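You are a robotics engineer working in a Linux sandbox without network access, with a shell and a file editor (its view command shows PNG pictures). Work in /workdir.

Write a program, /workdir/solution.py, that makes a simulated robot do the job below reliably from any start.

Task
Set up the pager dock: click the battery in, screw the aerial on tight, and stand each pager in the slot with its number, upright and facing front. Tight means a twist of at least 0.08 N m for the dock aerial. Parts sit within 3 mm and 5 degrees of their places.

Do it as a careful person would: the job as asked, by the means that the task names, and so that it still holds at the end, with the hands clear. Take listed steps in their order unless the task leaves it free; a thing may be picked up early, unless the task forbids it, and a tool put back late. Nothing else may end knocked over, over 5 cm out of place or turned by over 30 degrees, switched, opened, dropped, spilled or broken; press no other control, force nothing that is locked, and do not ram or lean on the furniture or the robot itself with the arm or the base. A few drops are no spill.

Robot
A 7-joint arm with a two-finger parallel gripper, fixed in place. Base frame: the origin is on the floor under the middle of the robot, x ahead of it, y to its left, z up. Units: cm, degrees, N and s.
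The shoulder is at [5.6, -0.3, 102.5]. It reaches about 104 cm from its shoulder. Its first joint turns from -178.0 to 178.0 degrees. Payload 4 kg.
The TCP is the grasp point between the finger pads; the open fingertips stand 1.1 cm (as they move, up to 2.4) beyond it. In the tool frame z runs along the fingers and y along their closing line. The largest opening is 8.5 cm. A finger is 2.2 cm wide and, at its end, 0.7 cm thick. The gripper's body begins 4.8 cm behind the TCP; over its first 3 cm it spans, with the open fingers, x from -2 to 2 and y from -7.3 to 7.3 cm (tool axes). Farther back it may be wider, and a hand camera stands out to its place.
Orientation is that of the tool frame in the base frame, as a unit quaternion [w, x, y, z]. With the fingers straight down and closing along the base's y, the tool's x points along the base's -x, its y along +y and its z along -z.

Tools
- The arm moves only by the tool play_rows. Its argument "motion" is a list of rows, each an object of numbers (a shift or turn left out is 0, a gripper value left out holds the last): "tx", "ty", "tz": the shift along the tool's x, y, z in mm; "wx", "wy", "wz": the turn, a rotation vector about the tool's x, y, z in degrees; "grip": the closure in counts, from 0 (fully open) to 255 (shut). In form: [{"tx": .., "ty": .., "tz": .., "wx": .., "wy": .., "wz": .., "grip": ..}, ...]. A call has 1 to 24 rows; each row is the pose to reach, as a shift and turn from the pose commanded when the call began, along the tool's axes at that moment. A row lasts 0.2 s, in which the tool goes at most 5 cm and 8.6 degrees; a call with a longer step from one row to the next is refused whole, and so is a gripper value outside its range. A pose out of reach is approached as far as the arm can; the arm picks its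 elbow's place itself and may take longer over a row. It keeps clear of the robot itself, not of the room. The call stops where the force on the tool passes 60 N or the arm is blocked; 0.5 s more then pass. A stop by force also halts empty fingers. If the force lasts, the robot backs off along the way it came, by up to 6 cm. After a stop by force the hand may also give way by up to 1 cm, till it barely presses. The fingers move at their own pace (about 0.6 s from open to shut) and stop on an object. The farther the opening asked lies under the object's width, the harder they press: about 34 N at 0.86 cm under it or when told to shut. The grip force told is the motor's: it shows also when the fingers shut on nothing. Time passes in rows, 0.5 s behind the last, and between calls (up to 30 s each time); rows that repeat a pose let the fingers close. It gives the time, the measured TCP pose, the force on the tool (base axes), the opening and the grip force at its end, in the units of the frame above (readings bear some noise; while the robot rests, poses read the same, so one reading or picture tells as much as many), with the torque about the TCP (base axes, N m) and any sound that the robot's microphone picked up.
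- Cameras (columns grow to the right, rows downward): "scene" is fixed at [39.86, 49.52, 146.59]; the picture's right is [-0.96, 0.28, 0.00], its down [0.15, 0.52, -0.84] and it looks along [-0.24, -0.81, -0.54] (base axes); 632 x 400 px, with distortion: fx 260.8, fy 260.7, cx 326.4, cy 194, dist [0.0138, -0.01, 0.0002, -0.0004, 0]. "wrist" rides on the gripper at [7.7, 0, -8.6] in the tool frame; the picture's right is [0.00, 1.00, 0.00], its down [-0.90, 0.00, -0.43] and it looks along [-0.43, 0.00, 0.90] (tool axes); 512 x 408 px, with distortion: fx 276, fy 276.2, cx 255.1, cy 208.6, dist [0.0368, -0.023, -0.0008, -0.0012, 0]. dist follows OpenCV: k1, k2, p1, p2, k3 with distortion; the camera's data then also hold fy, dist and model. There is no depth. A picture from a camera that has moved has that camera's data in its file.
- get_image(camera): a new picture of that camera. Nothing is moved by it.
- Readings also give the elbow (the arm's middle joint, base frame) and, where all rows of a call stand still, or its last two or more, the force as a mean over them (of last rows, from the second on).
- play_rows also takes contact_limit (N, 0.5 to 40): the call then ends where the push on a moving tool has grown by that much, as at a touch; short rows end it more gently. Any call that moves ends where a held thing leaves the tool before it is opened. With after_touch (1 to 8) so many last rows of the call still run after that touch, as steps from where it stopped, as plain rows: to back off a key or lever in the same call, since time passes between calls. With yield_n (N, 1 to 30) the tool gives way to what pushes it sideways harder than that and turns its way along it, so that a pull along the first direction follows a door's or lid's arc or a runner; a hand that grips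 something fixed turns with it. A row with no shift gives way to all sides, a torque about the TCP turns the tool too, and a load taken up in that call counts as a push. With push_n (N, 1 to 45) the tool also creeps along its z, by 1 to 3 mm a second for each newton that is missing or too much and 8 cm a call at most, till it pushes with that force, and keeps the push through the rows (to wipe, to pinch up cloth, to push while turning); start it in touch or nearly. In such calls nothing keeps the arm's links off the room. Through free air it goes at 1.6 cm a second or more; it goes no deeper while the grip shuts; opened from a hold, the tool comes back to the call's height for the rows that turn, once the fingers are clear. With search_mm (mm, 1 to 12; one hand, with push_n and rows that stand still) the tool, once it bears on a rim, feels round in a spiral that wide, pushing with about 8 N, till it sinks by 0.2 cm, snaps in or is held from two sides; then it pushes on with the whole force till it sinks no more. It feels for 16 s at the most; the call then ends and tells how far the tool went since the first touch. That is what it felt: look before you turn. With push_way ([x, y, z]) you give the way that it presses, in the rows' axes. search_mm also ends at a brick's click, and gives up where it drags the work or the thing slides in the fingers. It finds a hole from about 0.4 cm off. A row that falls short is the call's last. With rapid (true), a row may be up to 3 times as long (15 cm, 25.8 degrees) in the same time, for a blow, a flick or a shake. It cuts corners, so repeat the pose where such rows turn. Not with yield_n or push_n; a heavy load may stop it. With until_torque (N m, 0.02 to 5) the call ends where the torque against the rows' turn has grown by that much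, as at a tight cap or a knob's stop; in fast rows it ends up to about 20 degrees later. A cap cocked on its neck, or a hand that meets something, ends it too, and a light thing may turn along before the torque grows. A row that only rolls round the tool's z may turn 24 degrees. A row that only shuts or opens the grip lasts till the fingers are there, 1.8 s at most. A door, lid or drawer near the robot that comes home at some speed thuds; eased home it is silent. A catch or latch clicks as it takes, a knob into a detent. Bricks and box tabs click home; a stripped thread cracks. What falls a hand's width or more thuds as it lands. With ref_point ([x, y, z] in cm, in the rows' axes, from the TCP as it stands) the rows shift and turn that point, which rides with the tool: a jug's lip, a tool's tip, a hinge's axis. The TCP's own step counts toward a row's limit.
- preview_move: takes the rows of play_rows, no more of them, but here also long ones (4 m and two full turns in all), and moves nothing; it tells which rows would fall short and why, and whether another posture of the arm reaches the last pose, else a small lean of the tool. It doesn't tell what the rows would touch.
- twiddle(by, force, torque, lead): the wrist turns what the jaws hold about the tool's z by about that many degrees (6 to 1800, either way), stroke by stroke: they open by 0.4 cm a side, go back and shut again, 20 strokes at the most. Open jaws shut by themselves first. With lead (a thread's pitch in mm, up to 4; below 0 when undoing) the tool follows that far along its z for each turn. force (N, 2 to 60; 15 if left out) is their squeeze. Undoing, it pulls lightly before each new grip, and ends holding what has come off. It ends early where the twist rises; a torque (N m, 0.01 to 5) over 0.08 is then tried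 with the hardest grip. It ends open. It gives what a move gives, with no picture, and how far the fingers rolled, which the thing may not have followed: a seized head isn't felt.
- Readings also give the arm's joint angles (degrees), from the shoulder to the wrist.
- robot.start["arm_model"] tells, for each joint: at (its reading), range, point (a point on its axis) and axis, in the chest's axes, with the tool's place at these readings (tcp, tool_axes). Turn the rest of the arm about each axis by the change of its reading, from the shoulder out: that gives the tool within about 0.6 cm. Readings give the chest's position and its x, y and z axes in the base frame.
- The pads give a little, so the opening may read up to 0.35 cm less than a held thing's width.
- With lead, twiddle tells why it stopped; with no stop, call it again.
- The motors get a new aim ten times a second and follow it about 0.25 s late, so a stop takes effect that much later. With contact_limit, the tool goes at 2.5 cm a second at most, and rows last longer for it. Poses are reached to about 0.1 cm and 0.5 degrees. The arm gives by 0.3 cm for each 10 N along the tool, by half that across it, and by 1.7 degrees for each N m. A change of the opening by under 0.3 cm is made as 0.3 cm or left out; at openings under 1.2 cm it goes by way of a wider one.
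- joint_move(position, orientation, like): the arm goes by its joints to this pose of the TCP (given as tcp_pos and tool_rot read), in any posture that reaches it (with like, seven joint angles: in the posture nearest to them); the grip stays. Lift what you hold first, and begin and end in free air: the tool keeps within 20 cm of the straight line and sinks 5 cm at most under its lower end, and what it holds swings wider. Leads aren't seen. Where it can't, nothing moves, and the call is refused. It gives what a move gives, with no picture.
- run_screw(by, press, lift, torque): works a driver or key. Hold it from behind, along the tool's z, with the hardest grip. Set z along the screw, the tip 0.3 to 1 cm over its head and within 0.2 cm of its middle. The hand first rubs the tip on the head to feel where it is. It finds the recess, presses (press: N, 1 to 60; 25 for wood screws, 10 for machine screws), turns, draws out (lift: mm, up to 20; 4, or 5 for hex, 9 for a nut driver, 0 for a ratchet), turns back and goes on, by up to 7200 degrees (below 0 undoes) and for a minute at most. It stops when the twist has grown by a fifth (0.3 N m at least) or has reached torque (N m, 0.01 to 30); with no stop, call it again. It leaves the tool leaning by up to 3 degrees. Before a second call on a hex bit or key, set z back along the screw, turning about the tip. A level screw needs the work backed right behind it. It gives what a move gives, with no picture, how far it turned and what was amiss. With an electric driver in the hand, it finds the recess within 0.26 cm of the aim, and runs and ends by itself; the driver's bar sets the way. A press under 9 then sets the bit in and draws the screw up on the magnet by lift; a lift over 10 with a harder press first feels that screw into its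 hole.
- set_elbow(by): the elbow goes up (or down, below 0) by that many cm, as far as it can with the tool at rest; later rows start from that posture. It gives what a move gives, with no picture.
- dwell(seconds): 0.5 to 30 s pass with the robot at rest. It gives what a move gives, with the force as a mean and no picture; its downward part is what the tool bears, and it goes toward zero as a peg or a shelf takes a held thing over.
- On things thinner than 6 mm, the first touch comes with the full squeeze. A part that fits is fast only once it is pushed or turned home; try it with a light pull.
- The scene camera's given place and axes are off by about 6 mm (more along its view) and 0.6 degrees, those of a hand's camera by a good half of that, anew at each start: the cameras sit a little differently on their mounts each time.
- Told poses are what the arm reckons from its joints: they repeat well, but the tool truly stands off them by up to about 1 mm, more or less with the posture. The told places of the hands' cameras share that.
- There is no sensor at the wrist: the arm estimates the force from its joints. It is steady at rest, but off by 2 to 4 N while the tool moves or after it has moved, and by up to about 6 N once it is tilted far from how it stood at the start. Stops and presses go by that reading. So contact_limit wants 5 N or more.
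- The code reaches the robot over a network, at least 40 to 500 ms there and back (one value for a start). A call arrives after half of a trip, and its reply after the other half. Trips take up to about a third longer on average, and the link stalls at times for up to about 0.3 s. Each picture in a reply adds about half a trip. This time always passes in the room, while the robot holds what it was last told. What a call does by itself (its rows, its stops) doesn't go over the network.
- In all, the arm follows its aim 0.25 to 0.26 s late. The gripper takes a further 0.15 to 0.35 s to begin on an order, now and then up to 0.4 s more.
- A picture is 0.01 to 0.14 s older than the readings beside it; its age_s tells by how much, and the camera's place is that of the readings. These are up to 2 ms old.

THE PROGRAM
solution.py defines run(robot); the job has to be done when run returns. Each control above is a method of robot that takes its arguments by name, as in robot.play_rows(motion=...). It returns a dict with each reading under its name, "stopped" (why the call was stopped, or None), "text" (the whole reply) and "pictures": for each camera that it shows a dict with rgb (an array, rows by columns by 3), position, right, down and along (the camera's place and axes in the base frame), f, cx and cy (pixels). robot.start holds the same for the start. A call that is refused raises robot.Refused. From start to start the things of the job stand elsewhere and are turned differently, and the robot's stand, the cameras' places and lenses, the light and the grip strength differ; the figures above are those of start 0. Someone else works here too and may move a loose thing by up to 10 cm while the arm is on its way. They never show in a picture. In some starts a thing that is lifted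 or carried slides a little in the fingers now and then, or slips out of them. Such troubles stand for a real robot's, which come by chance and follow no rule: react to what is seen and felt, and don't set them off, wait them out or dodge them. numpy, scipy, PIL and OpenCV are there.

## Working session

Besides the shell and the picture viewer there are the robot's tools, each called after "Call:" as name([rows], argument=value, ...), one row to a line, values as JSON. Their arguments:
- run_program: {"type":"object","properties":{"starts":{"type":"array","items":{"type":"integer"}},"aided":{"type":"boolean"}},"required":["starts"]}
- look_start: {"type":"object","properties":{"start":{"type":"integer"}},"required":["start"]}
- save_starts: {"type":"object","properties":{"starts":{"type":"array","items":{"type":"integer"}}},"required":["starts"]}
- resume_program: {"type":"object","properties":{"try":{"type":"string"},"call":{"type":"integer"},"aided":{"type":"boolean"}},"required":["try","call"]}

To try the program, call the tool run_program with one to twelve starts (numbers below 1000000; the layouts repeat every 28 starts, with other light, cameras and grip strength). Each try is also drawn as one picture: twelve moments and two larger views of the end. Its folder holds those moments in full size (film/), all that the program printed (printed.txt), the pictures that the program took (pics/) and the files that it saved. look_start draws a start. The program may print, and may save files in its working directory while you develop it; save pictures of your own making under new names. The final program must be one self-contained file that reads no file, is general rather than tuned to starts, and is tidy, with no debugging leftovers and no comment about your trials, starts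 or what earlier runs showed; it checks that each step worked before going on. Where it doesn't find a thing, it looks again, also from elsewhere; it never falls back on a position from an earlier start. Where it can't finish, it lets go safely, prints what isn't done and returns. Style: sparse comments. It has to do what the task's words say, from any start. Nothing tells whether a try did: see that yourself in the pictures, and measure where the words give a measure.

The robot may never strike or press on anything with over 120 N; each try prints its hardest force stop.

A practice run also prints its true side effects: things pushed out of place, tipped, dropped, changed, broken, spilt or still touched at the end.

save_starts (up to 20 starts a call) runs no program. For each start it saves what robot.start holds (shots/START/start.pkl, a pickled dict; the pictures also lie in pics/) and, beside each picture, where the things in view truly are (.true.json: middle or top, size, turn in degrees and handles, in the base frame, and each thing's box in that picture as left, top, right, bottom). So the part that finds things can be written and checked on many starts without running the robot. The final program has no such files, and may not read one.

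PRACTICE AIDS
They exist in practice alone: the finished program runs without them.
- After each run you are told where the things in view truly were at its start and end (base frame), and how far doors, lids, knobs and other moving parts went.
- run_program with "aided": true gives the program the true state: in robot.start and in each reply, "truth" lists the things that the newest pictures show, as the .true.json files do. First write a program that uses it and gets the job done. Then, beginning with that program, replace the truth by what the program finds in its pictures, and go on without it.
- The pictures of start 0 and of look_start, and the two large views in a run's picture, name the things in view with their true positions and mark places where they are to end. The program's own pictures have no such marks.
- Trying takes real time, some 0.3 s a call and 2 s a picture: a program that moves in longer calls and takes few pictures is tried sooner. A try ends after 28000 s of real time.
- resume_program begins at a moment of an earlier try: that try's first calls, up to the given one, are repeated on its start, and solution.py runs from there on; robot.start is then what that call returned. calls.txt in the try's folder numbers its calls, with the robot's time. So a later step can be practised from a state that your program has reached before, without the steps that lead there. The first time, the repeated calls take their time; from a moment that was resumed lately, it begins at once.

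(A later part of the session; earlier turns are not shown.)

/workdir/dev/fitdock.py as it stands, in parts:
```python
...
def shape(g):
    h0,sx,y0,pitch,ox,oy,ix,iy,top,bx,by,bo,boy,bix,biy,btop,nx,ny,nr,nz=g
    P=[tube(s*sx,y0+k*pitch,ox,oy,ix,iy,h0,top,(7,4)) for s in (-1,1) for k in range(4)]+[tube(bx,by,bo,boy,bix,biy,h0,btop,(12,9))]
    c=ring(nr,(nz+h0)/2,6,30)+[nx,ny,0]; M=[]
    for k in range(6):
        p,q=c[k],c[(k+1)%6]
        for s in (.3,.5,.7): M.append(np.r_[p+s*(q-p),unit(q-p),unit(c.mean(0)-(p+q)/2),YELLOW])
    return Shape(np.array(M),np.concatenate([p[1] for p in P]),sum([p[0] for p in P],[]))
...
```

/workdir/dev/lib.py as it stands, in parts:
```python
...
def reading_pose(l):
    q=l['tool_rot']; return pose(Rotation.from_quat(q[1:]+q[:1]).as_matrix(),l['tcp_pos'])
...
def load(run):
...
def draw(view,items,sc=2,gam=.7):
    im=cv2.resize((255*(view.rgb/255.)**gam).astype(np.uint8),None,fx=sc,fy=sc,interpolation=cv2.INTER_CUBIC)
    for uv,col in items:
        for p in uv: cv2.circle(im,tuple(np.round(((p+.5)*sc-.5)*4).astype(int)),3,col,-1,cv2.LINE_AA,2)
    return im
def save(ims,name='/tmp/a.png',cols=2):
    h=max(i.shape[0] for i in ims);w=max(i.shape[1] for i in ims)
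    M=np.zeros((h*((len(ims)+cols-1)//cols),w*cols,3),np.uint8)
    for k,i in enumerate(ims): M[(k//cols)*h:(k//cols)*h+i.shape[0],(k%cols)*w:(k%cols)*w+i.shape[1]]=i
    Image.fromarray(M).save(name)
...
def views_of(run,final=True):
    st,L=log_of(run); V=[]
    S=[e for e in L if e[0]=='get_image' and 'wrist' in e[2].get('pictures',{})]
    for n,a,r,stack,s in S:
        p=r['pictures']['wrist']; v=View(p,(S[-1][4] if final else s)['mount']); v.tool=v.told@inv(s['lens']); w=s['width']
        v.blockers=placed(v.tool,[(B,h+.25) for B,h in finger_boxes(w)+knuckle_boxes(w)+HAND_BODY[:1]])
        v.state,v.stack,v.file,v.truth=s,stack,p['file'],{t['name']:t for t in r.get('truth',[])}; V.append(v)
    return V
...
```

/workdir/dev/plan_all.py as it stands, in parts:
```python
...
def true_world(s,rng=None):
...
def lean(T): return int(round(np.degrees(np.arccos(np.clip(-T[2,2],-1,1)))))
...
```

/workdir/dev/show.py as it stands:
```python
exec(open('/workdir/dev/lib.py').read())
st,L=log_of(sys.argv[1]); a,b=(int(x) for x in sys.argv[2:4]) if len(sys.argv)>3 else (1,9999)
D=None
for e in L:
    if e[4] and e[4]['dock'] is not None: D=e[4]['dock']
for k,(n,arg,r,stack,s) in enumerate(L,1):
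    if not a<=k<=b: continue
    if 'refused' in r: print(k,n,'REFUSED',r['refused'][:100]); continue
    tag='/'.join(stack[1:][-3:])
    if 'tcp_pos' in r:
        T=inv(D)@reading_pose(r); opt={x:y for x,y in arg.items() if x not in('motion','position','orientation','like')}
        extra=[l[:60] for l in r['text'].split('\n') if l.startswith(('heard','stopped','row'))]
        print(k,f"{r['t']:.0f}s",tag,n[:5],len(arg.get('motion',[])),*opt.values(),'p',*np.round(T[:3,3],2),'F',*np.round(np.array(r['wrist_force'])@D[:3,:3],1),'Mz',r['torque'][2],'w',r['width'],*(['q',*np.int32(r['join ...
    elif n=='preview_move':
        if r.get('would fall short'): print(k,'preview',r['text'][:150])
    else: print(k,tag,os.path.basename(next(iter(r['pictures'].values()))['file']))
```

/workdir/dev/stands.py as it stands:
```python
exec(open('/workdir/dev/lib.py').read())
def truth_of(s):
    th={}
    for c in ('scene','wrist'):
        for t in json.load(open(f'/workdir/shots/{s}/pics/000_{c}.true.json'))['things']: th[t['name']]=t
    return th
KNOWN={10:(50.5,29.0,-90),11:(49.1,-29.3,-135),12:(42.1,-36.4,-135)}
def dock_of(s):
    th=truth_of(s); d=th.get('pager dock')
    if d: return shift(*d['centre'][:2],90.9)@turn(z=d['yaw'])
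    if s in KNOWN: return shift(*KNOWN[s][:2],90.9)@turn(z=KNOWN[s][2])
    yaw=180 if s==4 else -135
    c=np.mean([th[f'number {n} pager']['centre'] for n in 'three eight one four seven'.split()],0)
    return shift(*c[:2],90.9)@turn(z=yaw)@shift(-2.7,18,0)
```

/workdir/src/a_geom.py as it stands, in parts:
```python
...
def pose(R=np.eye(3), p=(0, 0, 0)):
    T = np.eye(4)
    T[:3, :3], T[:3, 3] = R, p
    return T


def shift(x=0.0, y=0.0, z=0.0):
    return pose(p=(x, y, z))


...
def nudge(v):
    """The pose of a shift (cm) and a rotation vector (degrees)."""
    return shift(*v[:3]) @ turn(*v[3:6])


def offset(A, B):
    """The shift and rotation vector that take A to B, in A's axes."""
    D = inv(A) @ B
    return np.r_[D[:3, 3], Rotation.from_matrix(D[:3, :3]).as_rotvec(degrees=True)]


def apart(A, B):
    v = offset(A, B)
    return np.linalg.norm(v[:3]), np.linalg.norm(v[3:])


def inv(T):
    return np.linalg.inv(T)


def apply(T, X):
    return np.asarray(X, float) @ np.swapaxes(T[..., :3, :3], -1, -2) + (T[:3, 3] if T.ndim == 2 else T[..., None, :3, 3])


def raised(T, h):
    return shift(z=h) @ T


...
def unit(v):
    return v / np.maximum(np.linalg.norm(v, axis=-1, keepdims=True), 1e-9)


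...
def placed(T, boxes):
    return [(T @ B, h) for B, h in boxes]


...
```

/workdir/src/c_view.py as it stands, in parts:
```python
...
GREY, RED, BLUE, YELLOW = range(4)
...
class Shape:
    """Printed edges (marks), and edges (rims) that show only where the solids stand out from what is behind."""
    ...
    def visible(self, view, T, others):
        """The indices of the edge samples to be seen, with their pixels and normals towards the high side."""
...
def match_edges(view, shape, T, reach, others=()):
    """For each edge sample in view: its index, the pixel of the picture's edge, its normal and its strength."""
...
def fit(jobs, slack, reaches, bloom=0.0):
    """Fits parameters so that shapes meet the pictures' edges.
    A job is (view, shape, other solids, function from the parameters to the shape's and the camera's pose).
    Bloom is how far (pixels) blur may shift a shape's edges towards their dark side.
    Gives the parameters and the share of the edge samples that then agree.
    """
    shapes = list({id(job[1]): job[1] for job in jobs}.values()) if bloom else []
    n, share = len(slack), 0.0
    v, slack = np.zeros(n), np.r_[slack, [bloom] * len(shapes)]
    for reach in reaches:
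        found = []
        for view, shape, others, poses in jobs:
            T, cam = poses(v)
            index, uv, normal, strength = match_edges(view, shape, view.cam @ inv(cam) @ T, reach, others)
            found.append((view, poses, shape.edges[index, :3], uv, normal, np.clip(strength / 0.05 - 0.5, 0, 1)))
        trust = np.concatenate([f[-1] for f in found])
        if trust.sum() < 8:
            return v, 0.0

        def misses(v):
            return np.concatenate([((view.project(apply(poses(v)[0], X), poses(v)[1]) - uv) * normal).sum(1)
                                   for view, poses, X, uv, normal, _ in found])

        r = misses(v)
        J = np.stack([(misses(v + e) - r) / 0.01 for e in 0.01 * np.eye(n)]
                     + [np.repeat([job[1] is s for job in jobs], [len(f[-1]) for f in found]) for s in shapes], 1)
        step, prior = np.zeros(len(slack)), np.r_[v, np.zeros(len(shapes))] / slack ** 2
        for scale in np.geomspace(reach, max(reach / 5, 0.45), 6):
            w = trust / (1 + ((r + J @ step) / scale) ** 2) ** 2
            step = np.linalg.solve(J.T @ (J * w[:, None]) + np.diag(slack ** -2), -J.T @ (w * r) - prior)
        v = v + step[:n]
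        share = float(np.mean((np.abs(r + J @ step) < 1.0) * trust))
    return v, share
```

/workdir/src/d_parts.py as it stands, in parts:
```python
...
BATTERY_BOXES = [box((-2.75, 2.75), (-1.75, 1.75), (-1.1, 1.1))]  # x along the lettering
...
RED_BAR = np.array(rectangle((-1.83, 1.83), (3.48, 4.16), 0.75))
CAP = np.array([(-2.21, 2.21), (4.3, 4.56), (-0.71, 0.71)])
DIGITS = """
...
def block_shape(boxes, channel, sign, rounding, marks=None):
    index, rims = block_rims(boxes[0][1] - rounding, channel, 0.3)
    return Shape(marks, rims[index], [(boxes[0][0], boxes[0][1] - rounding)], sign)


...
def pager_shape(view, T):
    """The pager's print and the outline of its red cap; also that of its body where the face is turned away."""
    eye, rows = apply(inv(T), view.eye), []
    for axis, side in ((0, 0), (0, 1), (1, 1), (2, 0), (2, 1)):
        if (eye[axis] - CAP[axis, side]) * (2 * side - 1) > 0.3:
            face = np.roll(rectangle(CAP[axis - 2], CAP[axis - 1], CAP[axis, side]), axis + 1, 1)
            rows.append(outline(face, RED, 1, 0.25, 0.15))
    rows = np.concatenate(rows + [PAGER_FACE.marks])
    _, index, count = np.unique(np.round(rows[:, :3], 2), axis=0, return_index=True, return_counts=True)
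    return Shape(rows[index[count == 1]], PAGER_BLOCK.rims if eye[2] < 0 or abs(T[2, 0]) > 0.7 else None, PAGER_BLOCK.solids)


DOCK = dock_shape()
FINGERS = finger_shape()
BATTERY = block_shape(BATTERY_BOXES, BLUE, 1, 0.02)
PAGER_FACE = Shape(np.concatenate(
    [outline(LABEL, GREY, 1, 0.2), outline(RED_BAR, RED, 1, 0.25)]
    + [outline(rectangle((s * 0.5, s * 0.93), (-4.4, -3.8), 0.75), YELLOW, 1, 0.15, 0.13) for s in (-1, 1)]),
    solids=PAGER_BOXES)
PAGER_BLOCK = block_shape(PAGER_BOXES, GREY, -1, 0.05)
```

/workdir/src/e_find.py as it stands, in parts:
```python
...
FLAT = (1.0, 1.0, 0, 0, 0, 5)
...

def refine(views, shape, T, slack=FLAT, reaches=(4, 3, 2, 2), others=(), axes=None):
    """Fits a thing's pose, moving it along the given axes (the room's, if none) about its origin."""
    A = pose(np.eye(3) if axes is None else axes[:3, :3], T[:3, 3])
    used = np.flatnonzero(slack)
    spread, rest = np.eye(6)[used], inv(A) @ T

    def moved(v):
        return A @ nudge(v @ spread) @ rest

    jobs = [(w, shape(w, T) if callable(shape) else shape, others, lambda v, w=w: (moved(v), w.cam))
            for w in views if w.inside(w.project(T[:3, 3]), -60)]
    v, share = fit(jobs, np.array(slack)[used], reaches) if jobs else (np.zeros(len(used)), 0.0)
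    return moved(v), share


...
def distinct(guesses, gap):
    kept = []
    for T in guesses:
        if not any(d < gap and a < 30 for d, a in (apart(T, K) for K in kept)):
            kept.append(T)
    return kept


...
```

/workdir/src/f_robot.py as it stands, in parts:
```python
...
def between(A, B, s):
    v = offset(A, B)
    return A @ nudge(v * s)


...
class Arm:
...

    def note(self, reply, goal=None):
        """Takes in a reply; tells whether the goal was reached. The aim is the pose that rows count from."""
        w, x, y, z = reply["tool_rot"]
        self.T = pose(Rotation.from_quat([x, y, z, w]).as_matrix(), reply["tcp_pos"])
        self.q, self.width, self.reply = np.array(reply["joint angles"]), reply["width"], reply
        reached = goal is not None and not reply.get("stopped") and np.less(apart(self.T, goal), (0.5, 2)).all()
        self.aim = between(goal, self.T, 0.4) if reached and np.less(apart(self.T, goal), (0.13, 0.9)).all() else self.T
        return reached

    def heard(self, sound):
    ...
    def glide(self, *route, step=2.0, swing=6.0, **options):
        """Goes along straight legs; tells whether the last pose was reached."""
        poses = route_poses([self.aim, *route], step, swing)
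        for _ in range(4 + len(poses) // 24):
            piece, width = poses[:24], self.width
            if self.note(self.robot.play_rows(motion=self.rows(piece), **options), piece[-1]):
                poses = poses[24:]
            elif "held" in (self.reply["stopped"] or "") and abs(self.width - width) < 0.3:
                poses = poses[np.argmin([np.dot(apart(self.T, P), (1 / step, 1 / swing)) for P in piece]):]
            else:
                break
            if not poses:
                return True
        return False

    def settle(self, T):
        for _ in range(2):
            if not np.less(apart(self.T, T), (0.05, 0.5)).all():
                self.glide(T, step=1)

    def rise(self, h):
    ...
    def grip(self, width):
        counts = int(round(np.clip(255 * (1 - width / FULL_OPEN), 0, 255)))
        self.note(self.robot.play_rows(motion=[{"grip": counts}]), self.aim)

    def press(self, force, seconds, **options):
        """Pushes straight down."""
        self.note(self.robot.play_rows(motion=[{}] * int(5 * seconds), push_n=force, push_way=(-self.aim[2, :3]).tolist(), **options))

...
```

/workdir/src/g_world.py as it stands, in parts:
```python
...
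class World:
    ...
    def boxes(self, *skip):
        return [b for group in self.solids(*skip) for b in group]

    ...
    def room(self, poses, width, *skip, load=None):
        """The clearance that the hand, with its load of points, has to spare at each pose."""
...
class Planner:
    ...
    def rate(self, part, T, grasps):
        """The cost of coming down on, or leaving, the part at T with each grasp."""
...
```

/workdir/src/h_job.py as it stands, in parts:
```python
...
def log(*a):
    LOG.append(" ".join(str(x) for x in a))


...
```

View /tmp/a.png

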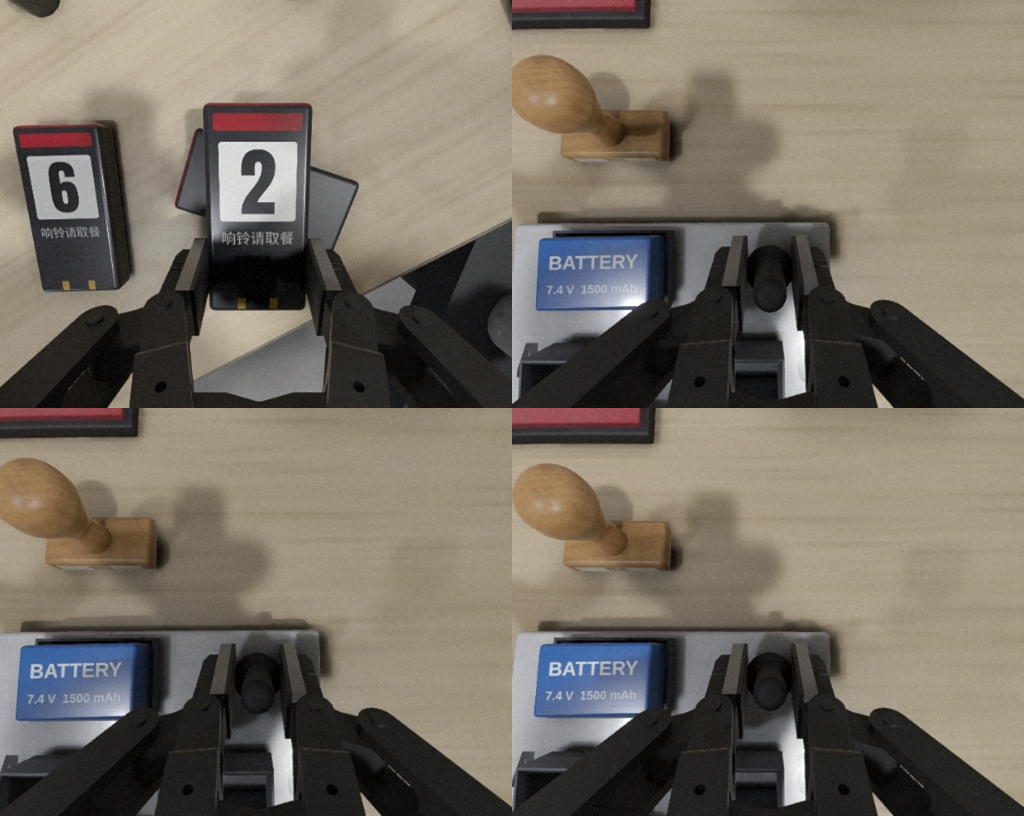

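```bash
cd /workdir && cat > /tmp/aim.py <<'E'
exec(open('/workdir/dev/lib.py').read())
np.set_printoptions(suppress=True,linewidth=200,precision=2)
st,L=pickle.load(open('/workdir/runs/016_start25/log.pkl','rb'))
C=reading_pose(st); a,b=int(sys.argv[1]),int(sys.argv[2])
for k,(n,arg,r,stack,s) in enumerate(L,1):
    if 'tcp_pos' not in r: continue
    T=reading_pose(r)
    if n=='play_rows':
        row=arg['motion'][-1]; v=np.array([row.get(x,0) for x in ('tx','ty','tz','wx','wy','wz')])/[10,10,10,1,1,1]
        C0=C; C=C@nudge(v)
    elif n=='joint_move':
        q=arg['orientation']; C=pose(Rotation.from_quat(q[1:]+q[:1]).as_matrix(),arg['position']); v=np.zeros(6)
    short='short' in r['text']
    if a<=k<=b: print(k,n[:5],stack[-2],len(arg.get('motion',[])),'d',(C[:3,3]-C0[:3,3]) if n=='play_rows' else '','err',T[:3,3]-C[:3,3],round(apart(T,C)[1],1),'STOP' if r['stopped'] else '','SHORT' if short else '')
    if r['stopped'] or short or 'push_n' in arg: C=T
E
python /tmp/aim.py 20 82; python /tmp/aim.py 180 250
```

```text
22 play_ follow 12 d [  8.06   7.5  -15.85] err [-0.03  0.03  0.05] 0.1  
25 play_ follow 16 d [ 7.84  7.89 -0.03] err [-0.04  0.01  0.01] 0.2  
28 play_ follow 22 d [ 0.58 -8.53  2.67] err [ 0.01 -0.04  0.02] 0.2  
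30 play_ reach_for 1 d [0. 0. 0.] err [ 0.01 -0.02  0.03] 0.3  
32 play_ follow 1 d [ 0.02 -0.01  0.  ] err [-0.01 -0.    0.03] 0.2  
33 joint swing 0 d  err [-0.   -0.01 -0.02] 0.3  
34 play_ follow 1 d [0.   0.   0.01] err [-0.   -0.01 -0.  ] 0.2  
36 play_ lower 20 d [-0.14  0.04 -4.8 ] err [-0.01  0.02  0.02] 0.3  
38 play_ rise 11 d [ 0.03 -0.02 10.87] err [-0.02  0.01  0.02] 0.4  
39 play_ withdraw 1 d [0. 0. 0.] err [-0.02  0.01  0.01] 0.4  
41 play_ follow 7 d [-6.29 -0.87  2.17] err [-0.01 -0.02  0.04] 0.2  
44 play_ follow 24 d [-2.59  3.69  5.66] err [0.03 0.02 0.02] 0.1  
45 play_ follow 4 d [-0.05  0.01 -7.01] err [ 0.04 -0.03 -0.05] 0.3  
47 play_ reach_for 1 d [0. 0. 0.] err [ 0.01 -0.02  0.01] 0.2  
49 play_ follow 8 d [ 8.92 -2.86 -6.59] err [ 0.03  0.02 -0.01] 0.2  
51 play_ lower 20 d [-0.06  0.04 -4.8 ] err [-0.02 -0.03  0.03] 0.2  
53 play_ lower 9 d [ 0.    0.02 -2.21] err [-0.03  0.03 -0.04] 0.2  
54 play_ pick 1 d [0. 0. 0.] err [-0.04  0.03 -0.02] 0.2  
55 play_ rise 4 d [0.01 0.   3.5 ] err [-0.02 -0.02  0.07] 0.2  
58 play_ follow 17 d [14.59 14.59  2.01] err [0.05 0.05 0.04] 0.3  
60 play_ settle 2 d [-0.01 -0.01 -2.  ] err [-0.02  0.02  0.06] 0.1  
62 play_ settle 1 d [ 0. -0. -0.] err [-0.07  0.03 -0.01] 0.3  
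63 play_ settle 1 d [ 0.03 -0.    0.03] err [-0.07  0.05  0.02] 0.4  
64 play_ lower 11 d [ 0.01 -0.01 -1.4 ] err [0.01 0.1  0.71] 0.3 STOP 
65 play_ click_home 10 d [0. 0. 0.] err [ 0.    0.01 -0.67] 0.2  
66 play_ let_go 1 d [0. 0. 0.] err [ 0.02 -0.02 -0.12] 0.1  
67 play_ rise 7 d [-0.    0.01  7.  ] err [-0.02 -0.11 -1.69] 0.2  
69 play_ follow 9 d [-5.57  8.55  6.46] err [ 0.09 -0.01 -1.75] 0.2  
71 play_ reach_for 1 d [0. 0. 0.] err [ 0.1  -0.05 -1.77] 0.2  
73 play_ follow 20 d [10.02 11.35 -7.17] err [ 0.14 -0.04 -1.76] 0.5  
74 set_e travel 0 d  err [ 0.12 -0.09 -1.79] 0.5  
76 play_ lower 20 d [-0.06 -0.07 -4.79] err [ 0.1  -0.1  -1.81] 0.5  
78 play_ lower 9 d [-0.01 -0.01 -2.18] err [ 0.1  -0.09 -1.86] 0.5  
79 play_ pick 1 d [0. 0. 0.] err [ 0.09 -0.09 -1.72] 0.2  
80 play_ rise 4 d [ 0.   -0.01  3.5 ] err [ 0.09 -0.07 -1.74] 0.2  
180 play_ reach_for 1 d [0. 0. 0.] err [-0.02 -0.02  0.02] 0.1  
182 play_ follow 17 d [ 6.87  2.74 -7.92] err [ 0.01 -0.03  0.03] 0.3  
184 play_ lower 20 d [-0.01 -0.11 -4.79] err [-0.01 -0.07  0.02] 0.3  
186 play_ lower 9 d [-0.04  0.01 -2.19] err [-0.01 -0.09  0.03] 0.4  
187 play_ pick 1 d [0. 0. 0.] err [-0.02 -0.09  0.02] 0.4  
188 play_ rise 4 d [ 0.01 -0.01  3.5 ] err [-0.02 -0.02  0.02] 0.3  
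191 play_ follow 24 d [ -9.89 -24.42  18.99] err [ 0.   -0.    0.09] 0.3  
192 play_ follow 10 d [ -0.82  -1.67 -16.8 ] err [-0.03 -0.08  0.05] 0.4  
194 play_ settle 3 d [-0.    0.03 -2.11] err [ 0.01 -0.07  0.06] 0.2  
196 play_ settle 1 d [-0.02  0.01 -0.19] err [ 0.04 -0.07  0.09] 0.3  
197 play_ lower 9 d [-0.02  0.01 -1.16] err [ 0.01 -0.06  0.83] 0.4 STOP 
198 play_ rise 1 d [ 0.   -0.    0.39] err [ 0.06 -0.06  0.22] 0.3  
200 play_ settle 1 d [-0.06  0.05 -0.25] err [-0.01  0.03 -0.01] 0.3  
201 play_ settle 1 d [ 0.07 -0.09  0.23] err [-0.07 -0.03 -0.01] 0.2  
202 play_ lower 9 d [ 0.03  0.03 -1.15] err [-0.08  0.05  0.74] 0.3 STOP 
203 play_ rise 1 d [0.  0.  0.4] err [ 0.05 -0.01 -0.23] 0.1  
205 play_ settle 1 d [ 0.05 -0.12  0.26] err [ 0.02 -0.08 -0.02] 0.2  
206 play_ settle 1 d [ 0.03  0.07 -0.21] err [ 0.01 -0.05 -0.04] 0.2  
207 play_ lower 9 d [ 0.   -0.01 -1.14] err [-0.06  0.05  0.72] 0.4 STOP 
208 play_ rise 1 d [ 0.   -0.    0.41] err [ 0.01 -0.1  -0.06] 0.3  
210 play_ settle 1 d [-0.1   0.11  0.06] err [ 0.09 -0.15  0.03] 0.4  
211 play_ settle 1 d [-0.08  0.11 -0.06] err [ 0.01 -0.12 -0.08] 0.5  
212 play_ lower 9 d [ 0.07 -0.02 -1.04] err [-0.01 -0.17  0.61] 0.8 STOP 
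213 play_ rise 1 d [ 0.   -0.    0.46] err [ 0.05 -0.06  0.13] 0.5  
215 play_ settle 1 d [-0.04 -0.04 -0.03] err [ 0.07  0.06 -0.02] 0.5  
216 play_ settle 1 d [-0.02 -0.12  0.15] err [0.02 0.07 0.  ] 0.5  
217 play_ lower 9 d [ 0.03  0.   -1.16] err [0.02 0.15 0.6 ] 0.4 STOP 
218 play_ rise 1 d [0.   0.   0.54] err [ 0.07 -0.24  0.19] 0.6  
220 play_ settle 1 d [ 0.12  0.31 -0.19] err [-0.   -0.13  0.02] 0.5  
221 play_ settle 1 d [ 0.07 -0.11  0.17] err [ 0.01 -0.13  0.02] 0.3  
222 play_ lower 9 d [-0.01 -0.01 -1.15] err [-0.13 -0.2   0.63] 0.2 STOP 
223 play_ rise 1 d [0.   0.   0.54] err [0.11 0.13 0.16] 0.2  
225 play_ settle 1 d [ 0.13 -0.32 -0.17] err [0.16 0.14 0.14] 0.3  
226 play_ settle 1 d [-0.02 -0.    0.01] err [0.17 0.15 0.16] 0.5  
227 play_ lower 9 d [-0.02 -0.   -1.15] err [0.17 0.11 1.13] 0.8 STOP 
228 play_ rise 1 d [ 0.   -0.    0.17] err [-0.01  0.02  0.05] 0.5  
230 play_ settle 1 d [-0.39  0.39  0.03] err [-0.05 -0.02  0.02] 0.6  
231 play_ settle 1 d [0.02 0.01 0.  ] err [-0.06 -0.02 -0.03] 0.8  
232 play_ lower 9 d [ 0.02  0.   -1.13] err [ 0.06 -0.13  0.54] 0.5 STOP 
233 play_ rise 1 d [-0.    0.    0.61] err [-0.1   0.21  0.03] 0.8  
235 play_ settle 1 d [ 0.18 -0.46 -0.04] err [-0.12  0.18  0.03] 0.4  
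236 play_ lower 9 d [ 0.02  0.   -1.15] err [-0.12  0.16  0.97] 0.4 STOP 
237 play_ rise 1 d [ 0.  -0.   0.2] err [-0.    0.    0.01] 0.2  
239 play_ settle 1 d [-0.    0.46  0.01] err [-0.04 -0.   -0.06] 0.2  
240 play_ settle 1 d [0.01 0.   0.02] err [-0.05 -0.   -0.06] 0.4  
241 play_ lower 9 d [ 0.01  0.   -1.13] err [-0.05 -0.04  0.88] 0.4 STOP 
242 play_ rise 1 d [-0.   -0.    0.23] err [0.04 0.07 0.  ] 0.4  
244 play_ settle 1 d [-0.2  -0.21 -0.01] err [ 0.04  0.07 -0.02] 0.4  
245 play_ lower 9 d [-0.01 -0.02 -1.14] err [-0.03  0.12  0.58] 0.4 STOP 
246 play_ rise 1 d [ 0.   -0.    0.57] err [ 0.02 -0.05  0.08] 0.4  
248 play_ settle 1 d [ 0.47 -0.06 -0.06] err [ 0.07  0.04 -0.  ] 0.2  
249 play_ settle 1 d [-0.03 -0.03  0.01] err [ 0.01  0.02 -0.08] 0.3  
250 play_ lower 9 d [ 0.01 -0.01 -1.11] err [ 0.01 -0.06  0.96] 0.4 STOP 
```

```bash
cd /workdir && python dev/show.py 016 58 70 | cut -c1-200; python - <<'E'
import pickle
st,L=pickle.load(open('/workdir/runs/016_start25/log.pkl','rb'))
for k in (64,65,66,197,598): print(k,L[k-1][2]['text'][:700],'\n')
E
```

```text
58 98s travel/follow/glide play_ 17 p -3.12 7.63 8.77 F -0.8 -1.4 -1.5 Mz -0.07 w 3.46
59 carry/check_hold/look 074_wrist.png
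60 100s line_up/settle/glide play_ 2 p -3.03 7.6 6.79 F -0.6 -0.9 0.1 Mz -0.05 w 3.46
61 insert/check_hold/look 076_wrist.png
62 101s line_up/settle/glide play_ 1 p -3.01 7.56 6.72 F -0.4 -0.3 -0.1 Mz 0.0 w 3.46
63 101s line_up/settle/glide play_ 1 p -3.04 7.56 6.78 F -0.5 -0.5 -0.1 Mz -0.03 w 3.46
64 104s insert/lower/glide play_ 11 7 p -3.13 7.6 6.07 F -1.9 -3.1 0.8 Mz -0.03 w 3.46 stopped in row 10: the force on the tool changed by as much 
65 107s insert/click_home/press play_ 10 25 [0.010764927442670168, 0.00019187393882219355, 0.9999420380809811] p -3.14 7.59 5.4 F -0.4 -12.1 22.8 Mz -0.02 w 3.46 heard: snap
66 108s insert/let_go/grip play_ 1 p -3.14 7.62 5.28 F -0.2 -4.0 0.8 Mz 0.17 w 4.19
67 110s let_go/rise/glide play_ 7 p -3.06 7.65 10.71 F 2.4 -3.0 0.2 Mz -0.18 w 4.19
69 113s travel/follow/glide play_ 9 p -5.21 -2.34 17.11 F 0.5 -2.6 -0.9 Mz 0.03 w 4.19
70 height_in_seat/look_at/look 087_wrist.png
64 t: 104.0
tcp_pos: [53.08, -36.03, 96.92]
tool_rot: [0.005, -0.388, 0.922, 0.002]
wrist_force: [-0.8, 3.5, 0.8]
torque: [-0.36, -0.11, -0.03]
width: 3.46
gripper_force: 42.2
joint angles: [-26.0, 43.4, 26.6, 59.0, -18.8, 81.3, -85.4]
elbow: [31.88, -13.31, 132.79]
joints allow a turn about the tool's z of: [100.0, -290.0]
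chest position: [0.02, 0.01, 102.47]
chest axes: [[1.0, 0.0, 0.0], [0.0, 1.0, 0.0], [0.0, 0.0, 1.0]]
stopped in row 10: the force on the tool changed by as much as was asked; the commanded pose now lies on the row's line, as far along as the tool got 

65 t: 106.6
tcp_pos: [53.08, -36.02, 96.25]
tool_rot: [0.004, -0.389, 0.921, 0.001]
wrist_force: [-8.2, 8.9, 22.8]
mean force: [-5.77, 8.09, 18.58]
torque: [-0.25, -0.68, -0.02]
width: 3.46
gripper_force: 42.4
joint angles: [-25.9, 43.7, 26.6, 59.7, -18.8, 80.2, -85.2]
elbow: [32.09, -13.31, 132.72]
joints allow a turn about the tool's z of: [100.0, -290.0]
chest position: [-0.03, 0.05, 102.47]
chest axes: [[1.0, 0.0, 0.0005], [0.0, 1.0, -0.0004], [-0.0005, 0.0004, 1.0]]
heard: snap 

66 t: 108.1
tcp_pos: [53.1, -36.04, 96.13]
tool_rot: [0.004, -0.389, 0.921, 0.002]
wrist_force: [-2.6, 3.0, 0.8]
mean force: [-2.37, 3.27, 0.76]
torque: [-0.47, -0.24, 0.17]
width: 4.19
gripper_force: 0.1
joint angles: [-25.9, 43.8, 26.6, 59.8, -18.9, 80.2, -85.2]
elbow: [32.09, -13.31, 132.72]
joints allow a turn about the tool's z of: [100.0, -290.0]
chest position: [0.02, 0.01, 102.47]
chest axes: [[1.0, 0.0, 0.0], [0.0, 1.0, 0.0], [0.0, 0.0, 1.0]] 

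197 t: 298.4
tcp_pos: [46.84, -41.87, 96.84]
tool_rot: [0.101, 0.889, -0.372, 0.249]
wrist_force: [-4.1, 2.0, 2.3]
torque: [-0.12, -0.58, 0.27]
width: 2.15
gripper_force: 42.6
joint angles: [-41.1, 23.2, 7.1, 101.5, -9.3, 24.7, 8.9]
elbow: [18.19, -11.3, 141.09]
joints allow a turn about the tool's z of: [230.0, -230.0]
chest position: [0.02, 0.01, 102.47]
chest axes: [[1.0, 0.0, 0.0], [0.0, 1.0, 0.0], [0.0, 0.0, 1.0]]
stopped in row 7: the force on the tool changed by as much as was asked; the commanded pose now lies on the row's line, as far along as the tool got 

598 t: 870.5
tcp_pos: [44.74, -12.0, 101.7]
tool_rot: [-0.082, 0.911, -0.328, -0.237]
wrist_force: [-1.2, 2.8, 0.2]
torque: [-0.52, 0.01, -0.04]
width: 3.4
gripper_force: 0.1
joint angles: [-175.1, -49.4, -110.9, 67.9, 143.6, -117.4, -162.4]
elbow: [38.09, 4.09, 129.4]
out of reach, approached as far as the arm can: row 1 (row 1: joint 1, 6 at its end (1 is at the shoulder); short by 1.0 cm and 0.0 degrees)
joints allow a turn about the tool's z of: [10.0, -330.0]
chest position: [0.02, 0.01, 102.47]
chest axes: [[1.0, 0.0, 0.0], [0.0, 1.0, 0.0], [0.0, 0.0, 1.0]]
stopped in row 2: the held thing left the tool; the commanded pose is now the measured one 
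```

```bash
cd /workdir && cat > /tmp/v1.py <<'E'
exec(open('/workdir/dev/lib.py').read())
np.set_printoptions(suppress=True,linewidth=200,precision=2)
V=views_of('016')
def world_of(v):
    w=World(0); s=v.state; w.dock,w.table=s['dock'],s['table']
    for p in w.parts: p.T=s['parts'][p.name]
    return w
S=[v for v in V if 'sight' in v.stack]
ims=[]
def over(v,shape,T,others=(),crop=None):
    sh=shape(v,T) if callable(shape) else shape
    i,uv,n=sh.visible(v,T,others); i2,uv2,n2,st=match_edges(v,sh,T,3,others)
    im=draw(v,[(uv,(0,255,0)),(uv2[st>0.04],(255,0,255))],3,.6)
    c=np.int32(uv.mean(0)*3); x0,y0=np.clip(c-250,0,[1536-500,1224-500]); return im[y0:y0+500,x0:x0+500]
for k,name in ((1,'battery'),(3,'battery'),(5,'aerial')):
    v=S[k]; w=world_of(v); p=next(p for p in w.parts if p.name==name)
    T,sh=refine([v],p.shape,p.T,(1,1,0,0,0,5),(8,5,3,2),w.boxes(p)); print(v.file,sh)
    ims.append(over(v,p.shape,T,w.boxes(p)))
H=[v for v in V if 'check_hold' in v.stack and v.state['held'] in('pager 4','pager 8')]
for v in (H[0],H[1],H[4]):
    T,sh=refine([v],PAGER_FACE,v.tool@inv(v.state['hold']),(0.4,0.1,0.4,1,5,1),(9,7,4,2,2),axes=v.tool); print(v.file,sh,offset(v.tool@inv(v.state['hold']),T))
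    ims.append(over(v,pager_shape,T))
save(ims,cols=3)
E
python /tmp/v1.py
```

```text
/workdir/runs/016_start25/pics/047_wrist.png 0.5277777910232544
/workdir/runs/016_start25/pics/065_wrist.png 0.7777777910232544
/workdir/runs/016_start25/pics/096_wrist.png 0.625
/workdir/runs/016_start25/pics/435_wrist.png 1.0 [ 0.02 -0.1  -0.02 -0.46  0.11 -0.08]
/workdir/runs/016_start25/pics/438_wrist.png 0.909571647644043 [ 0.   -0.44 -0.08 -0.26  0.04  0.24]
/workdir/runs/016_start25/pics/463_wrist.png 0.9203135967254639 [-0.01 -0.02 -0.   -0.15  0.09 -0.15]
```

View /tmp/a.png

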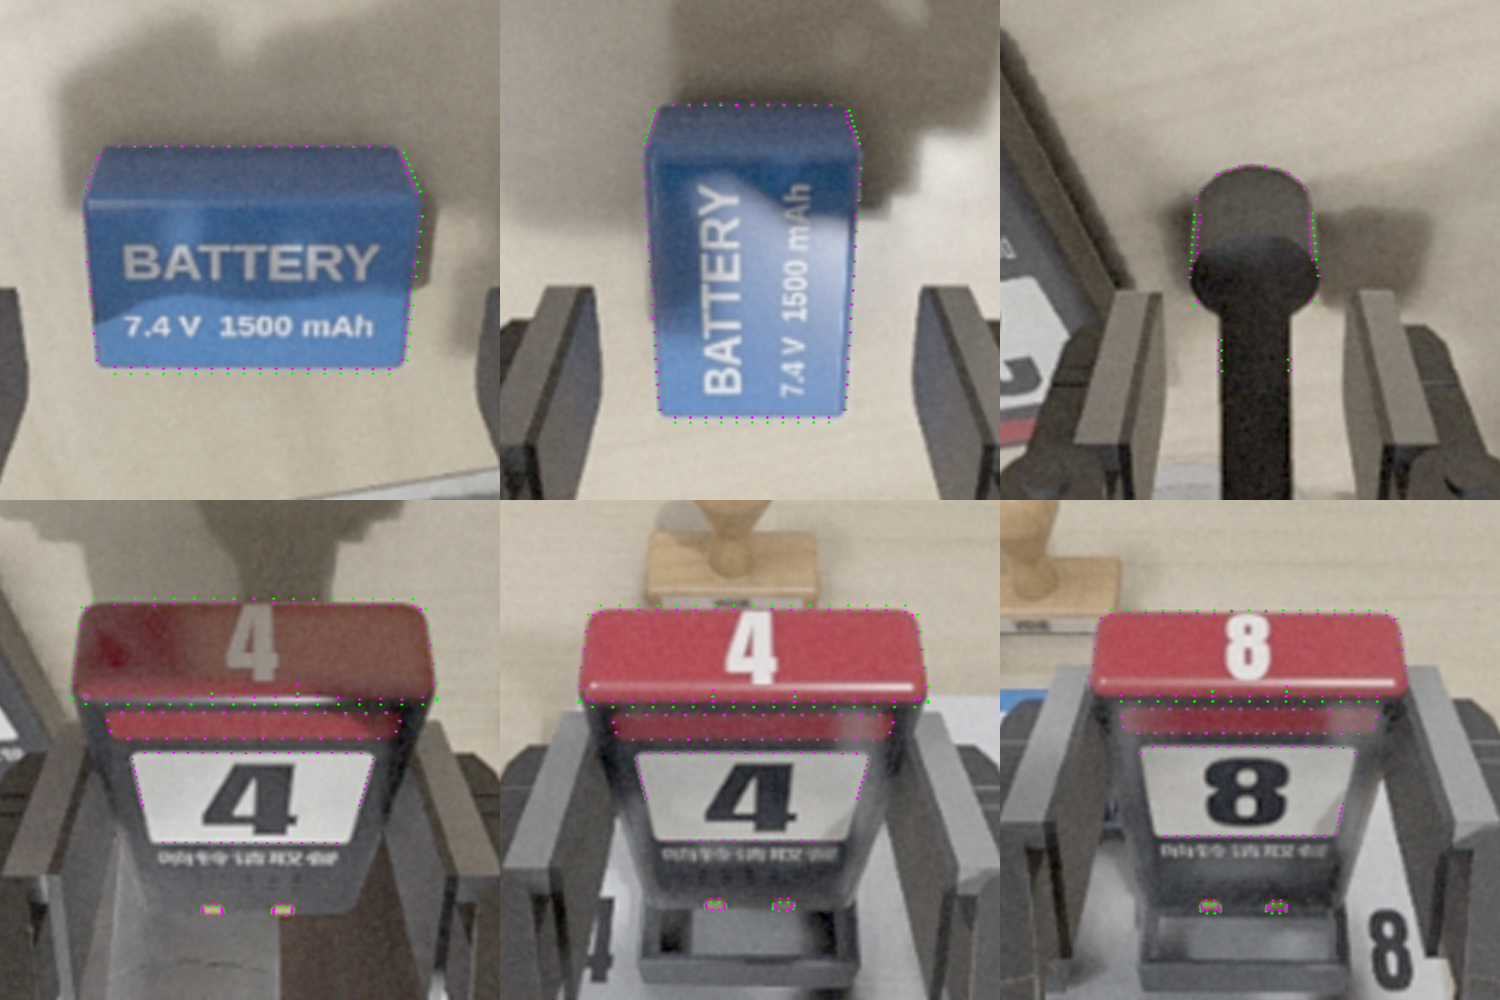

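```bash
cd /workdir && python - <<'E'
import re
def sub(f,a,b):
    s=open(f).read(); assert s.count(a)==1,(f,a,s.count(a)); open(f,'w').write(s.replace(a,b))
f='src/a_geom.py'
sub(f,'''def inv(T):''','''def within(A, B, cm, degrees):
    return np.less(apart(A, B), (cm, degrees)).all()


def inv(T):''')
f='src/c_view.py'
sub(f,'''        found = []
        for view, shape, others, poses in jobs:''','''        found, grain = [], []
        for view, shape, others, poses in jobs:''')
sub(f,'''np.clip(strength / 0.05 - 0.5, 0, 1)))
        trust = np.concatenate([f[-1] for f in found])
''','''np.clip(strength / 0.05 - 0.5, 0, 1)))
            grain.append(np.maximum(1, 22 / np.linalg.norm(apply(T, found[-1][2]) - cam[:3, 3], axis=1)))
        trust, grain = np.concatenate([f[-1] for f in found]), np.concatenate(grain)
''')
sub(f,'''            w = trust / (1 + ((r + J @ step) / scale) ** 2) ** 2''','''            w = trust / (1 + ((r + J @ step) / np.maximum(scale, 0.45 * grain)) ** 2) ** 2''')
sub(f,'''(np.abs(r + J @ step) < 1.0)''','''(np.abs(r + J @ step) < grain)''')
f='src/d_parts.py'
sub(f,'BATTERY = block_shape(BATTERY_BOXES, BLUE, 1, 0.02)','BATTERY = block_shape(BATTERY_BOXES, BLUE, 1, 0.05)')
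sub(f,'CAP = np.array([(-2.21, 2.21), (4.3, 4.56), (-0.71, 0.71)])','CAP = np.array([(-2.2, 2.2), (4.36, 4.55), (-0.68, 0.68)])')
sub(f,'''    """The pager's print and the outline of its red cap; also that of its body where the face is turned away."""
    eye, rows = apply(inv(T), view.eye), []
''','''    """The pager's print where it is in good view, else the outlines of its red cap and its body."""
    eye, rows = apply(inv(T), view.eye), []
    if unit(eye)[2] > 0.35:
        return PAGER_FACE
''')
sub(f,'''    return Shape(rows[index[count == 1]], PAGER_BLOCK.rims if eye[2] < 0 or abs(T[2, 0]) > 0.7 else None, PAGER_BLOCK.solids)''','''    return Shape(rows[index[count == 1]], PAGER_BLOCK.rims, PAGER_BLOCK.solids)''')
f='src/e_find.py'
sub(f,'others=(), axes=None):','others=(), axes=None, bloom=0.0):')
sub(f,'fit(jobs, np.array(slack)[used], reaches) if','fit(jobs, np.array(slack)[used], reaches, bloom) if')
sub(f,'if not any(d < gap and a < 30 for d, a in (apart(T, K) for K in kept)):','if not any(within(T, K, gap, 30) for K in kept):')
f='src/f_robot.py'
sub(f,'''        reached = goal is not None and not reply.get("stopped") and np.less(apart(self.T, goal), (0.5, 2)).all()
        self.aim = between(goal, self.T, 0.4) if reached and np.less(apart(self.T, goal), (0.13, 0.9)).all() else self.T
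        return reached
''','''        self.aim = self.T
        if goal is None or "now the measured one" in reply["text"]:
            return False
        sag = self.T[2, 3] - goal[2, 3]
        if within(self.T, raised(goal, sag), 0.4 if touching else 0.2, 1.8):
            self.aim = raised(goal, sag * (abs(sag) > 0.1))
        return not reply["stopped"] and within(self.T, goal, 0.5, 2)
''')
sub(f,'def note(self, reply, goal=None):','def note(self, reply, goal=None, touching=False):')
sub(f,'**options), piece[-1]):','**options), piece[-1], bool(options)):')
sub(f,'''    def settle(self, T):
        for _ in range(2):
            if not np.less(apart(self.T, T), (0.05, 0.5)).all():
                self.glide(T, step=1)
''','''    def settle(self, T):
        for _ in range(2):
            if not within(self.aim, T, 0.03, 0.3):
                self.glide(T, step=0.5)
''')
sub(f,'''motion=[{"grip": counts}]), self.aim)''','''motion=[{"grip": counts}]), self.aim, True)''')
sub(f,'''        self.note(self.robot.play_rows(motion=[{}] * int(5 * seconds), push_n=force, push_way=(-self.aim[2, :3]).tolist(), **options))''','''        down = (-self.aim[2, :3]).tolist()
        self.note(self.robot.play_rows(motion=[{}] * int(5 * seconds), push_n=force, push_way=down, **options), self.aim, True)''')
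E
cat > /tmp/v2.py <<'E'
exec(open('/tmp/v1.py').read().split("S=[v")[0])
for v in V:
    w=world_of(v); s=v.state
    if 'sight' in v.stack or 'check_hold' in v.stack:
        loose=[b for p in w.parts if p.T is not None and p.name!=s['held'] for b in placed(p.T,p.boxes)]
        if s['held']:
            p=next(p for p in w.parts if p.name==s['held']); loose+=placed(v.tool@inv(s['hold']),p.boxes)
        n=len(DOCK.visible(v,w.dock,loose)[0])
        T,sh=refine([v],DOCK,w.dock,FLAT,(4,3,2),loose)
        o=[refine([v],DOCK,w.dock@shift(*d),FLAT,(4,3,2),loose)[1] for d in ((2,0),(0,1.7),(-3,-3),(0,-3.4))]
        out=f"{v.file[-14:-10]} {v.stack[-3][:8]} n={n} {sh:.2f} {offset(w.dock,T)[[0,1,5]]} off {np.array(o)}"
        if s['held']=='aerial':
            P=v.tool@inv(s['hold']); T,sh=refine([v],p.shape,P,(0.4,0.1,0.4,1,5,1),(7,4,2,2),axes=v.tool,bloom=1.0); out+=f' A {sh:.2f} {offset(P,T)[:3]}'
        if int(v.file.split('/')[-1].split('_')[0])<470 and (n>30 or s['held']=='aerial'): print(out)
E
python /tmp/v2.py
```

```text
/063 pick n=34 0.68 [-0.05 -0.01 -0.23] off [0.2 0.  0.  0. ]
/074 carry n=198 0.63 [ 0.06  0.09 -0.17] off [0.25 0.2  0.15 0.43]
/076 insert n=115 0.52 [0.05 0.09 0.15] off [0.14 0.27 0.   0.52]
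/093 pick n=54 0.83 [-0.07 -0.04 -0.08] off [0.   0.23 0.   0.41]
/100 pick n=26 0.92 [-0.09 -0.04 -0.15] off [0.   0.   0.   0.36] A 0.00 [ 0. -0.  0.]
/134 pick n=55 0.84 [-0.1  -0.07 -0.13] off [0.   0.25 0.   0.43]
/141 pick n=26 0.92 [-0.06 -0.06 -0.17] off [0.   0.   0.   0.38] A 0.97 [ 0.    0.01 -0.02]
/176 pick n=56 0.82 [-0.05 -0.04 -0.09] off [0.   0.25 0.08 0.4 ]
/182 pick n=26 0.89 [-0.14 -0.1  -0.21] off [0.   0.   0.   0.33] A 0.96 [-0.03  0.01 -0.03]
/215 pick n=179 0.57 [0.02 0.02 0.02] off [0.37 0.28 0.13 0.4 ]
/218 pick n=45 0.51 [0.02 0.05 0.18] off [0.   0.24 0.12 0.49]
/222 pick n=81 0.51 [0.02 0.02 0.12] off [0.22 0.42 0.15 0.52] A 1.00 [-0.04  0.14  0.18]
/226 carry n=21 0.76 [ 0.04 -0.04 -0.29] off [0.47 0.   0.   0.  ] A 1.00 [0.01 0.03 0.13]
/229 insert n=19 0.74 [-0.09  0.   -0.21] off [0.47 0.   0.   0.  ] A 1.00 [0.01 0.06 0.2 ]
/233 insert n=19 0.70 [ 0.03 -0.03 -0.08] off [0.5 0.  0.  0. ] A 1.00 [-0.    0.05  0.06]
/238 insert n=17 0.81 [-0.13  0.01 -0.15] off [0.39 0.   0.   0.  ] A 1.00 [ 0.02 -0.01 -0.03]
/243 insert n=22 0.90 [-0.1  -0.05 -0.17] off [0.42 0.   0.   0.  ] A 1.00 [-0.02  0.02 -0.05]
/249 insert n=24 0.79 [-0.02 -0.08 -0.45] off [0.48 0.   0.   0.  ] A 1.00 [-0.01 -0.03 -0.1 ]
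/254 insert n=22 0.83 [ 0.02 -0.12 -0.76] off [0.39 0.   0.   0.  ] A 1.00 [-0.    0.01 -0.01]
/259 insert n=23 0.79 [-0.08 -0.02 -0.48] off [0.43 0.   0.   0.  ] A 1.00 [-0.    0.01 -0.01]
/265 insert n=21 0.80 [-0.02  0.03  0.03] off [0.43 0.   0.   0.  ] A 1.00 [-0.    0.   -0.05]
/270 insert n=24 0.71 [0.42 0.06 1.65] off [0.24 0.   0.   0.  ] A 0.99 [-0.   -0.01  0.01]
/274 insert n=22 0.75 [0.37 0.04 1.38] off [0.43 0.   0.   0.  ] A 1.00 [ 0.01  0.01 -0.02]
/279 insert n=24 0.85 [-0.01 -0.19 -1.21] off [0.48 0.   0.   0.  ] A 1.00 [-0.  0. -0.]
/284 insert n=26 0.82 [ 0.06 -0.19 -1.03] off [0.43 0.   0.   0.  ] A 1.00 [0.01 0.01 0.01]
/314 pick n=0 0.00 [ 0. -0. -0.] off [0. 0. 0. 0.] A 1.00 [ 0.02 -0.05  0.01]
/318 carry n=66 0.40 [ 0.02  0.25 -0.76] off [0.17 0.32 0.   0.3 ] A 1.00 [ 0.   -0.01 -0.  ]
/322 insert n=42 0.58 [ 0.03  0.27 -0.61] off [0.18 0.23 0.   0.31] A 0.00 [-0.  0. -0.]
/325 insert n=46 0.44 [ 0.08  0.13 -0.55] off [0.13 0.23 0.   0.2 ] A 0.67 [ 0.11 -0.02 -0.13]
/350 pick n=51 0.88 [-0.01 -0.22 -0.81] off [0.   0.24 0.   0.41]
/356 pick n=22 0.92 [-0.01 -0.24 -0.85] off [0.   0.   0.   0.37] A 0.98 [-0.02  0.01 -0.03]
/361 carry n=66 0.43 [ 0.04  0.23 -0.61] off [0.2  0.28 0.   0.31] A 1.00 [-0.   -0.    0.01]
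/364 insert n=42 0.43 [ 0.03  0.26 -0.62] off [0.3  0.32 0.   0.3 ] A 0.00 [ 0. -0.  0.]
/402 pick n=0 0.00 [ 0. -0. -0.] off [0. 0. 0. 0.] A 1.00 [ 0.   -0.03  0.  ]
/407 carry n=68 0.49 [ 0.01  0.19 -0.67] off [0.14 0.33 0.   0.3 ] A 1.00 [-0.01 -0.    0.  ]
/409 insert n=42 0.43 [ 0.03  0.09 -0.48] off [0.18 0.35 0.   0.27] A 0.00 [0. 0. 0.]
/438 carry n=33 0.61 [ 0.22 -0.1  -0.24] off [0.29 0.18 0.   0.3 ]
/440 insert n=36 0.72 [ 0.07 -0.13 -0.64] off [0.   0.   0.   0.43]
/452 pick n=61 0.00 [0. 0. 0.] off [0. 0. 0. 0.]
/454 pick n=52 0.00 [0. 0. 0.] off [0. 0. 0. 0.]
/458 pick n=58 0.00 [0. 0. 0.] off [0. 0. 0. 0.]
```

```bash
cd /workdir && cat > /tmp/p1.py <<'E'
__name__='x'
exec(open('/workdir/dev/plan_all.py').read())
np.set_printoptions(suppress=True,linewidth=200,precision=2)
w,pl=true_world(1,np.random.default_rng(1)); p=w.aerial
G=p.grasps; here=pl.rate(p,p.T,G)
for i,g in enumerate(G):
    if i>=84 or np.isfinite(here[i]):
        T=p.T@g.G; U=w.dock@shift(-20,-10,0)@g.G
        print(i,g.final,'lying lean',lean(T),'room',w.room([T],2.9,p),w.room([T],2.2,p),'cost',round(here[i],2),'| upright lean',lean(U),'room',w.room([U],2.9,p), np.round(g.G[:3,3],2))
E
python /tmp/p1.py
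```

```text
84 False lying lean 7 room [0.12] [0.12] cost 1.79 | upright lean 90 room [-4.9] [ 0.   -1.76  1.1 ]
85 False lying lean 7 room [1.19] [1.31] cost 0.04 | upright lean 90 room [-9.6] [ 0.   -1.76  1.1 ]
86 False lying lean 13 room [1.24] [1.36] cost 0.09 | upright lean 110 room [-16.77] [ 0.   -1.99  0.66]
87 False lying lean 13 room [1.24] [1.36] cost 0.09 | upright lean 110 room [-16.77] [ 0.   -1.99  0.66]
88 False lying lean 33 room [1.1] [1.21] cost 0.25 | upright lean 130 room [-27.19] [ 0.   -1.91  0.28]
89 False lying lean 33 room [1.1] [1.21] cost 0.25 | upright lean 130 room [-27.19] [ 0.   -1.91  0.28]
90 False lying lean 27 room [-1.7] [-1.7] cost inf | upright lean 70 room [-1.29] [ 0.   -1.99  1.54]
91 False lying lean 27 room [-1.52] [-1.52] cost inf | upright lean 70 room [-5.13] [ 0.   -1.99  1.54]
92 False lying lean 35 room [-1.86] [-1.86] cost inf | upright lean 62 room [-0.94] [ 0.  -2.   1.7]
93 False lying lean 35 room [-1.86] [-1.86] cost inf | upright lean 62 room [-3.3] [ 0.  -2.   1.7]
94 False lying lean 42 room [-1.7] [-1.7] cost inf | upright lean 55 room [-0.51] [ 0.   -1.96  1.83]
95 False lying lean 42 room [-1.7] [-1.7] cost inf | upright lean 55 room [-1.72] [ 0.   -1.96  1.83]
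96 False lying lean 52 room [-2.] [-2.] cost inf | upright lean 45 room [-0.52] [ 0.   -1.84  2.  ]
97 False lying lean 52 room [-2.] [-2.] cost inf | upright lean 45 room [-0.52] [ 0.   -1.84  2.  ]
98 False lying lean 62 room [-2.54] [-2.54] cost inf | upright lean 35 room [-0.5] [ 0.   -1.64  2.15]
99 False lying lean 62 room [-2.] [-2.] cost inf | upright lean 35 room [-0.5] [ 0.   -1.64  2.15]
100 False lying lean 72 room [-4.92] [-4.92] cost inf | upright lean 25 room [-0.42] [ 0.   -1.38  2.26]
101 False lying lean 72 room [-2.] [-2.] cost inf | upright lean 25 room [-0.42] [ 0.   -1.38  2.26]
```

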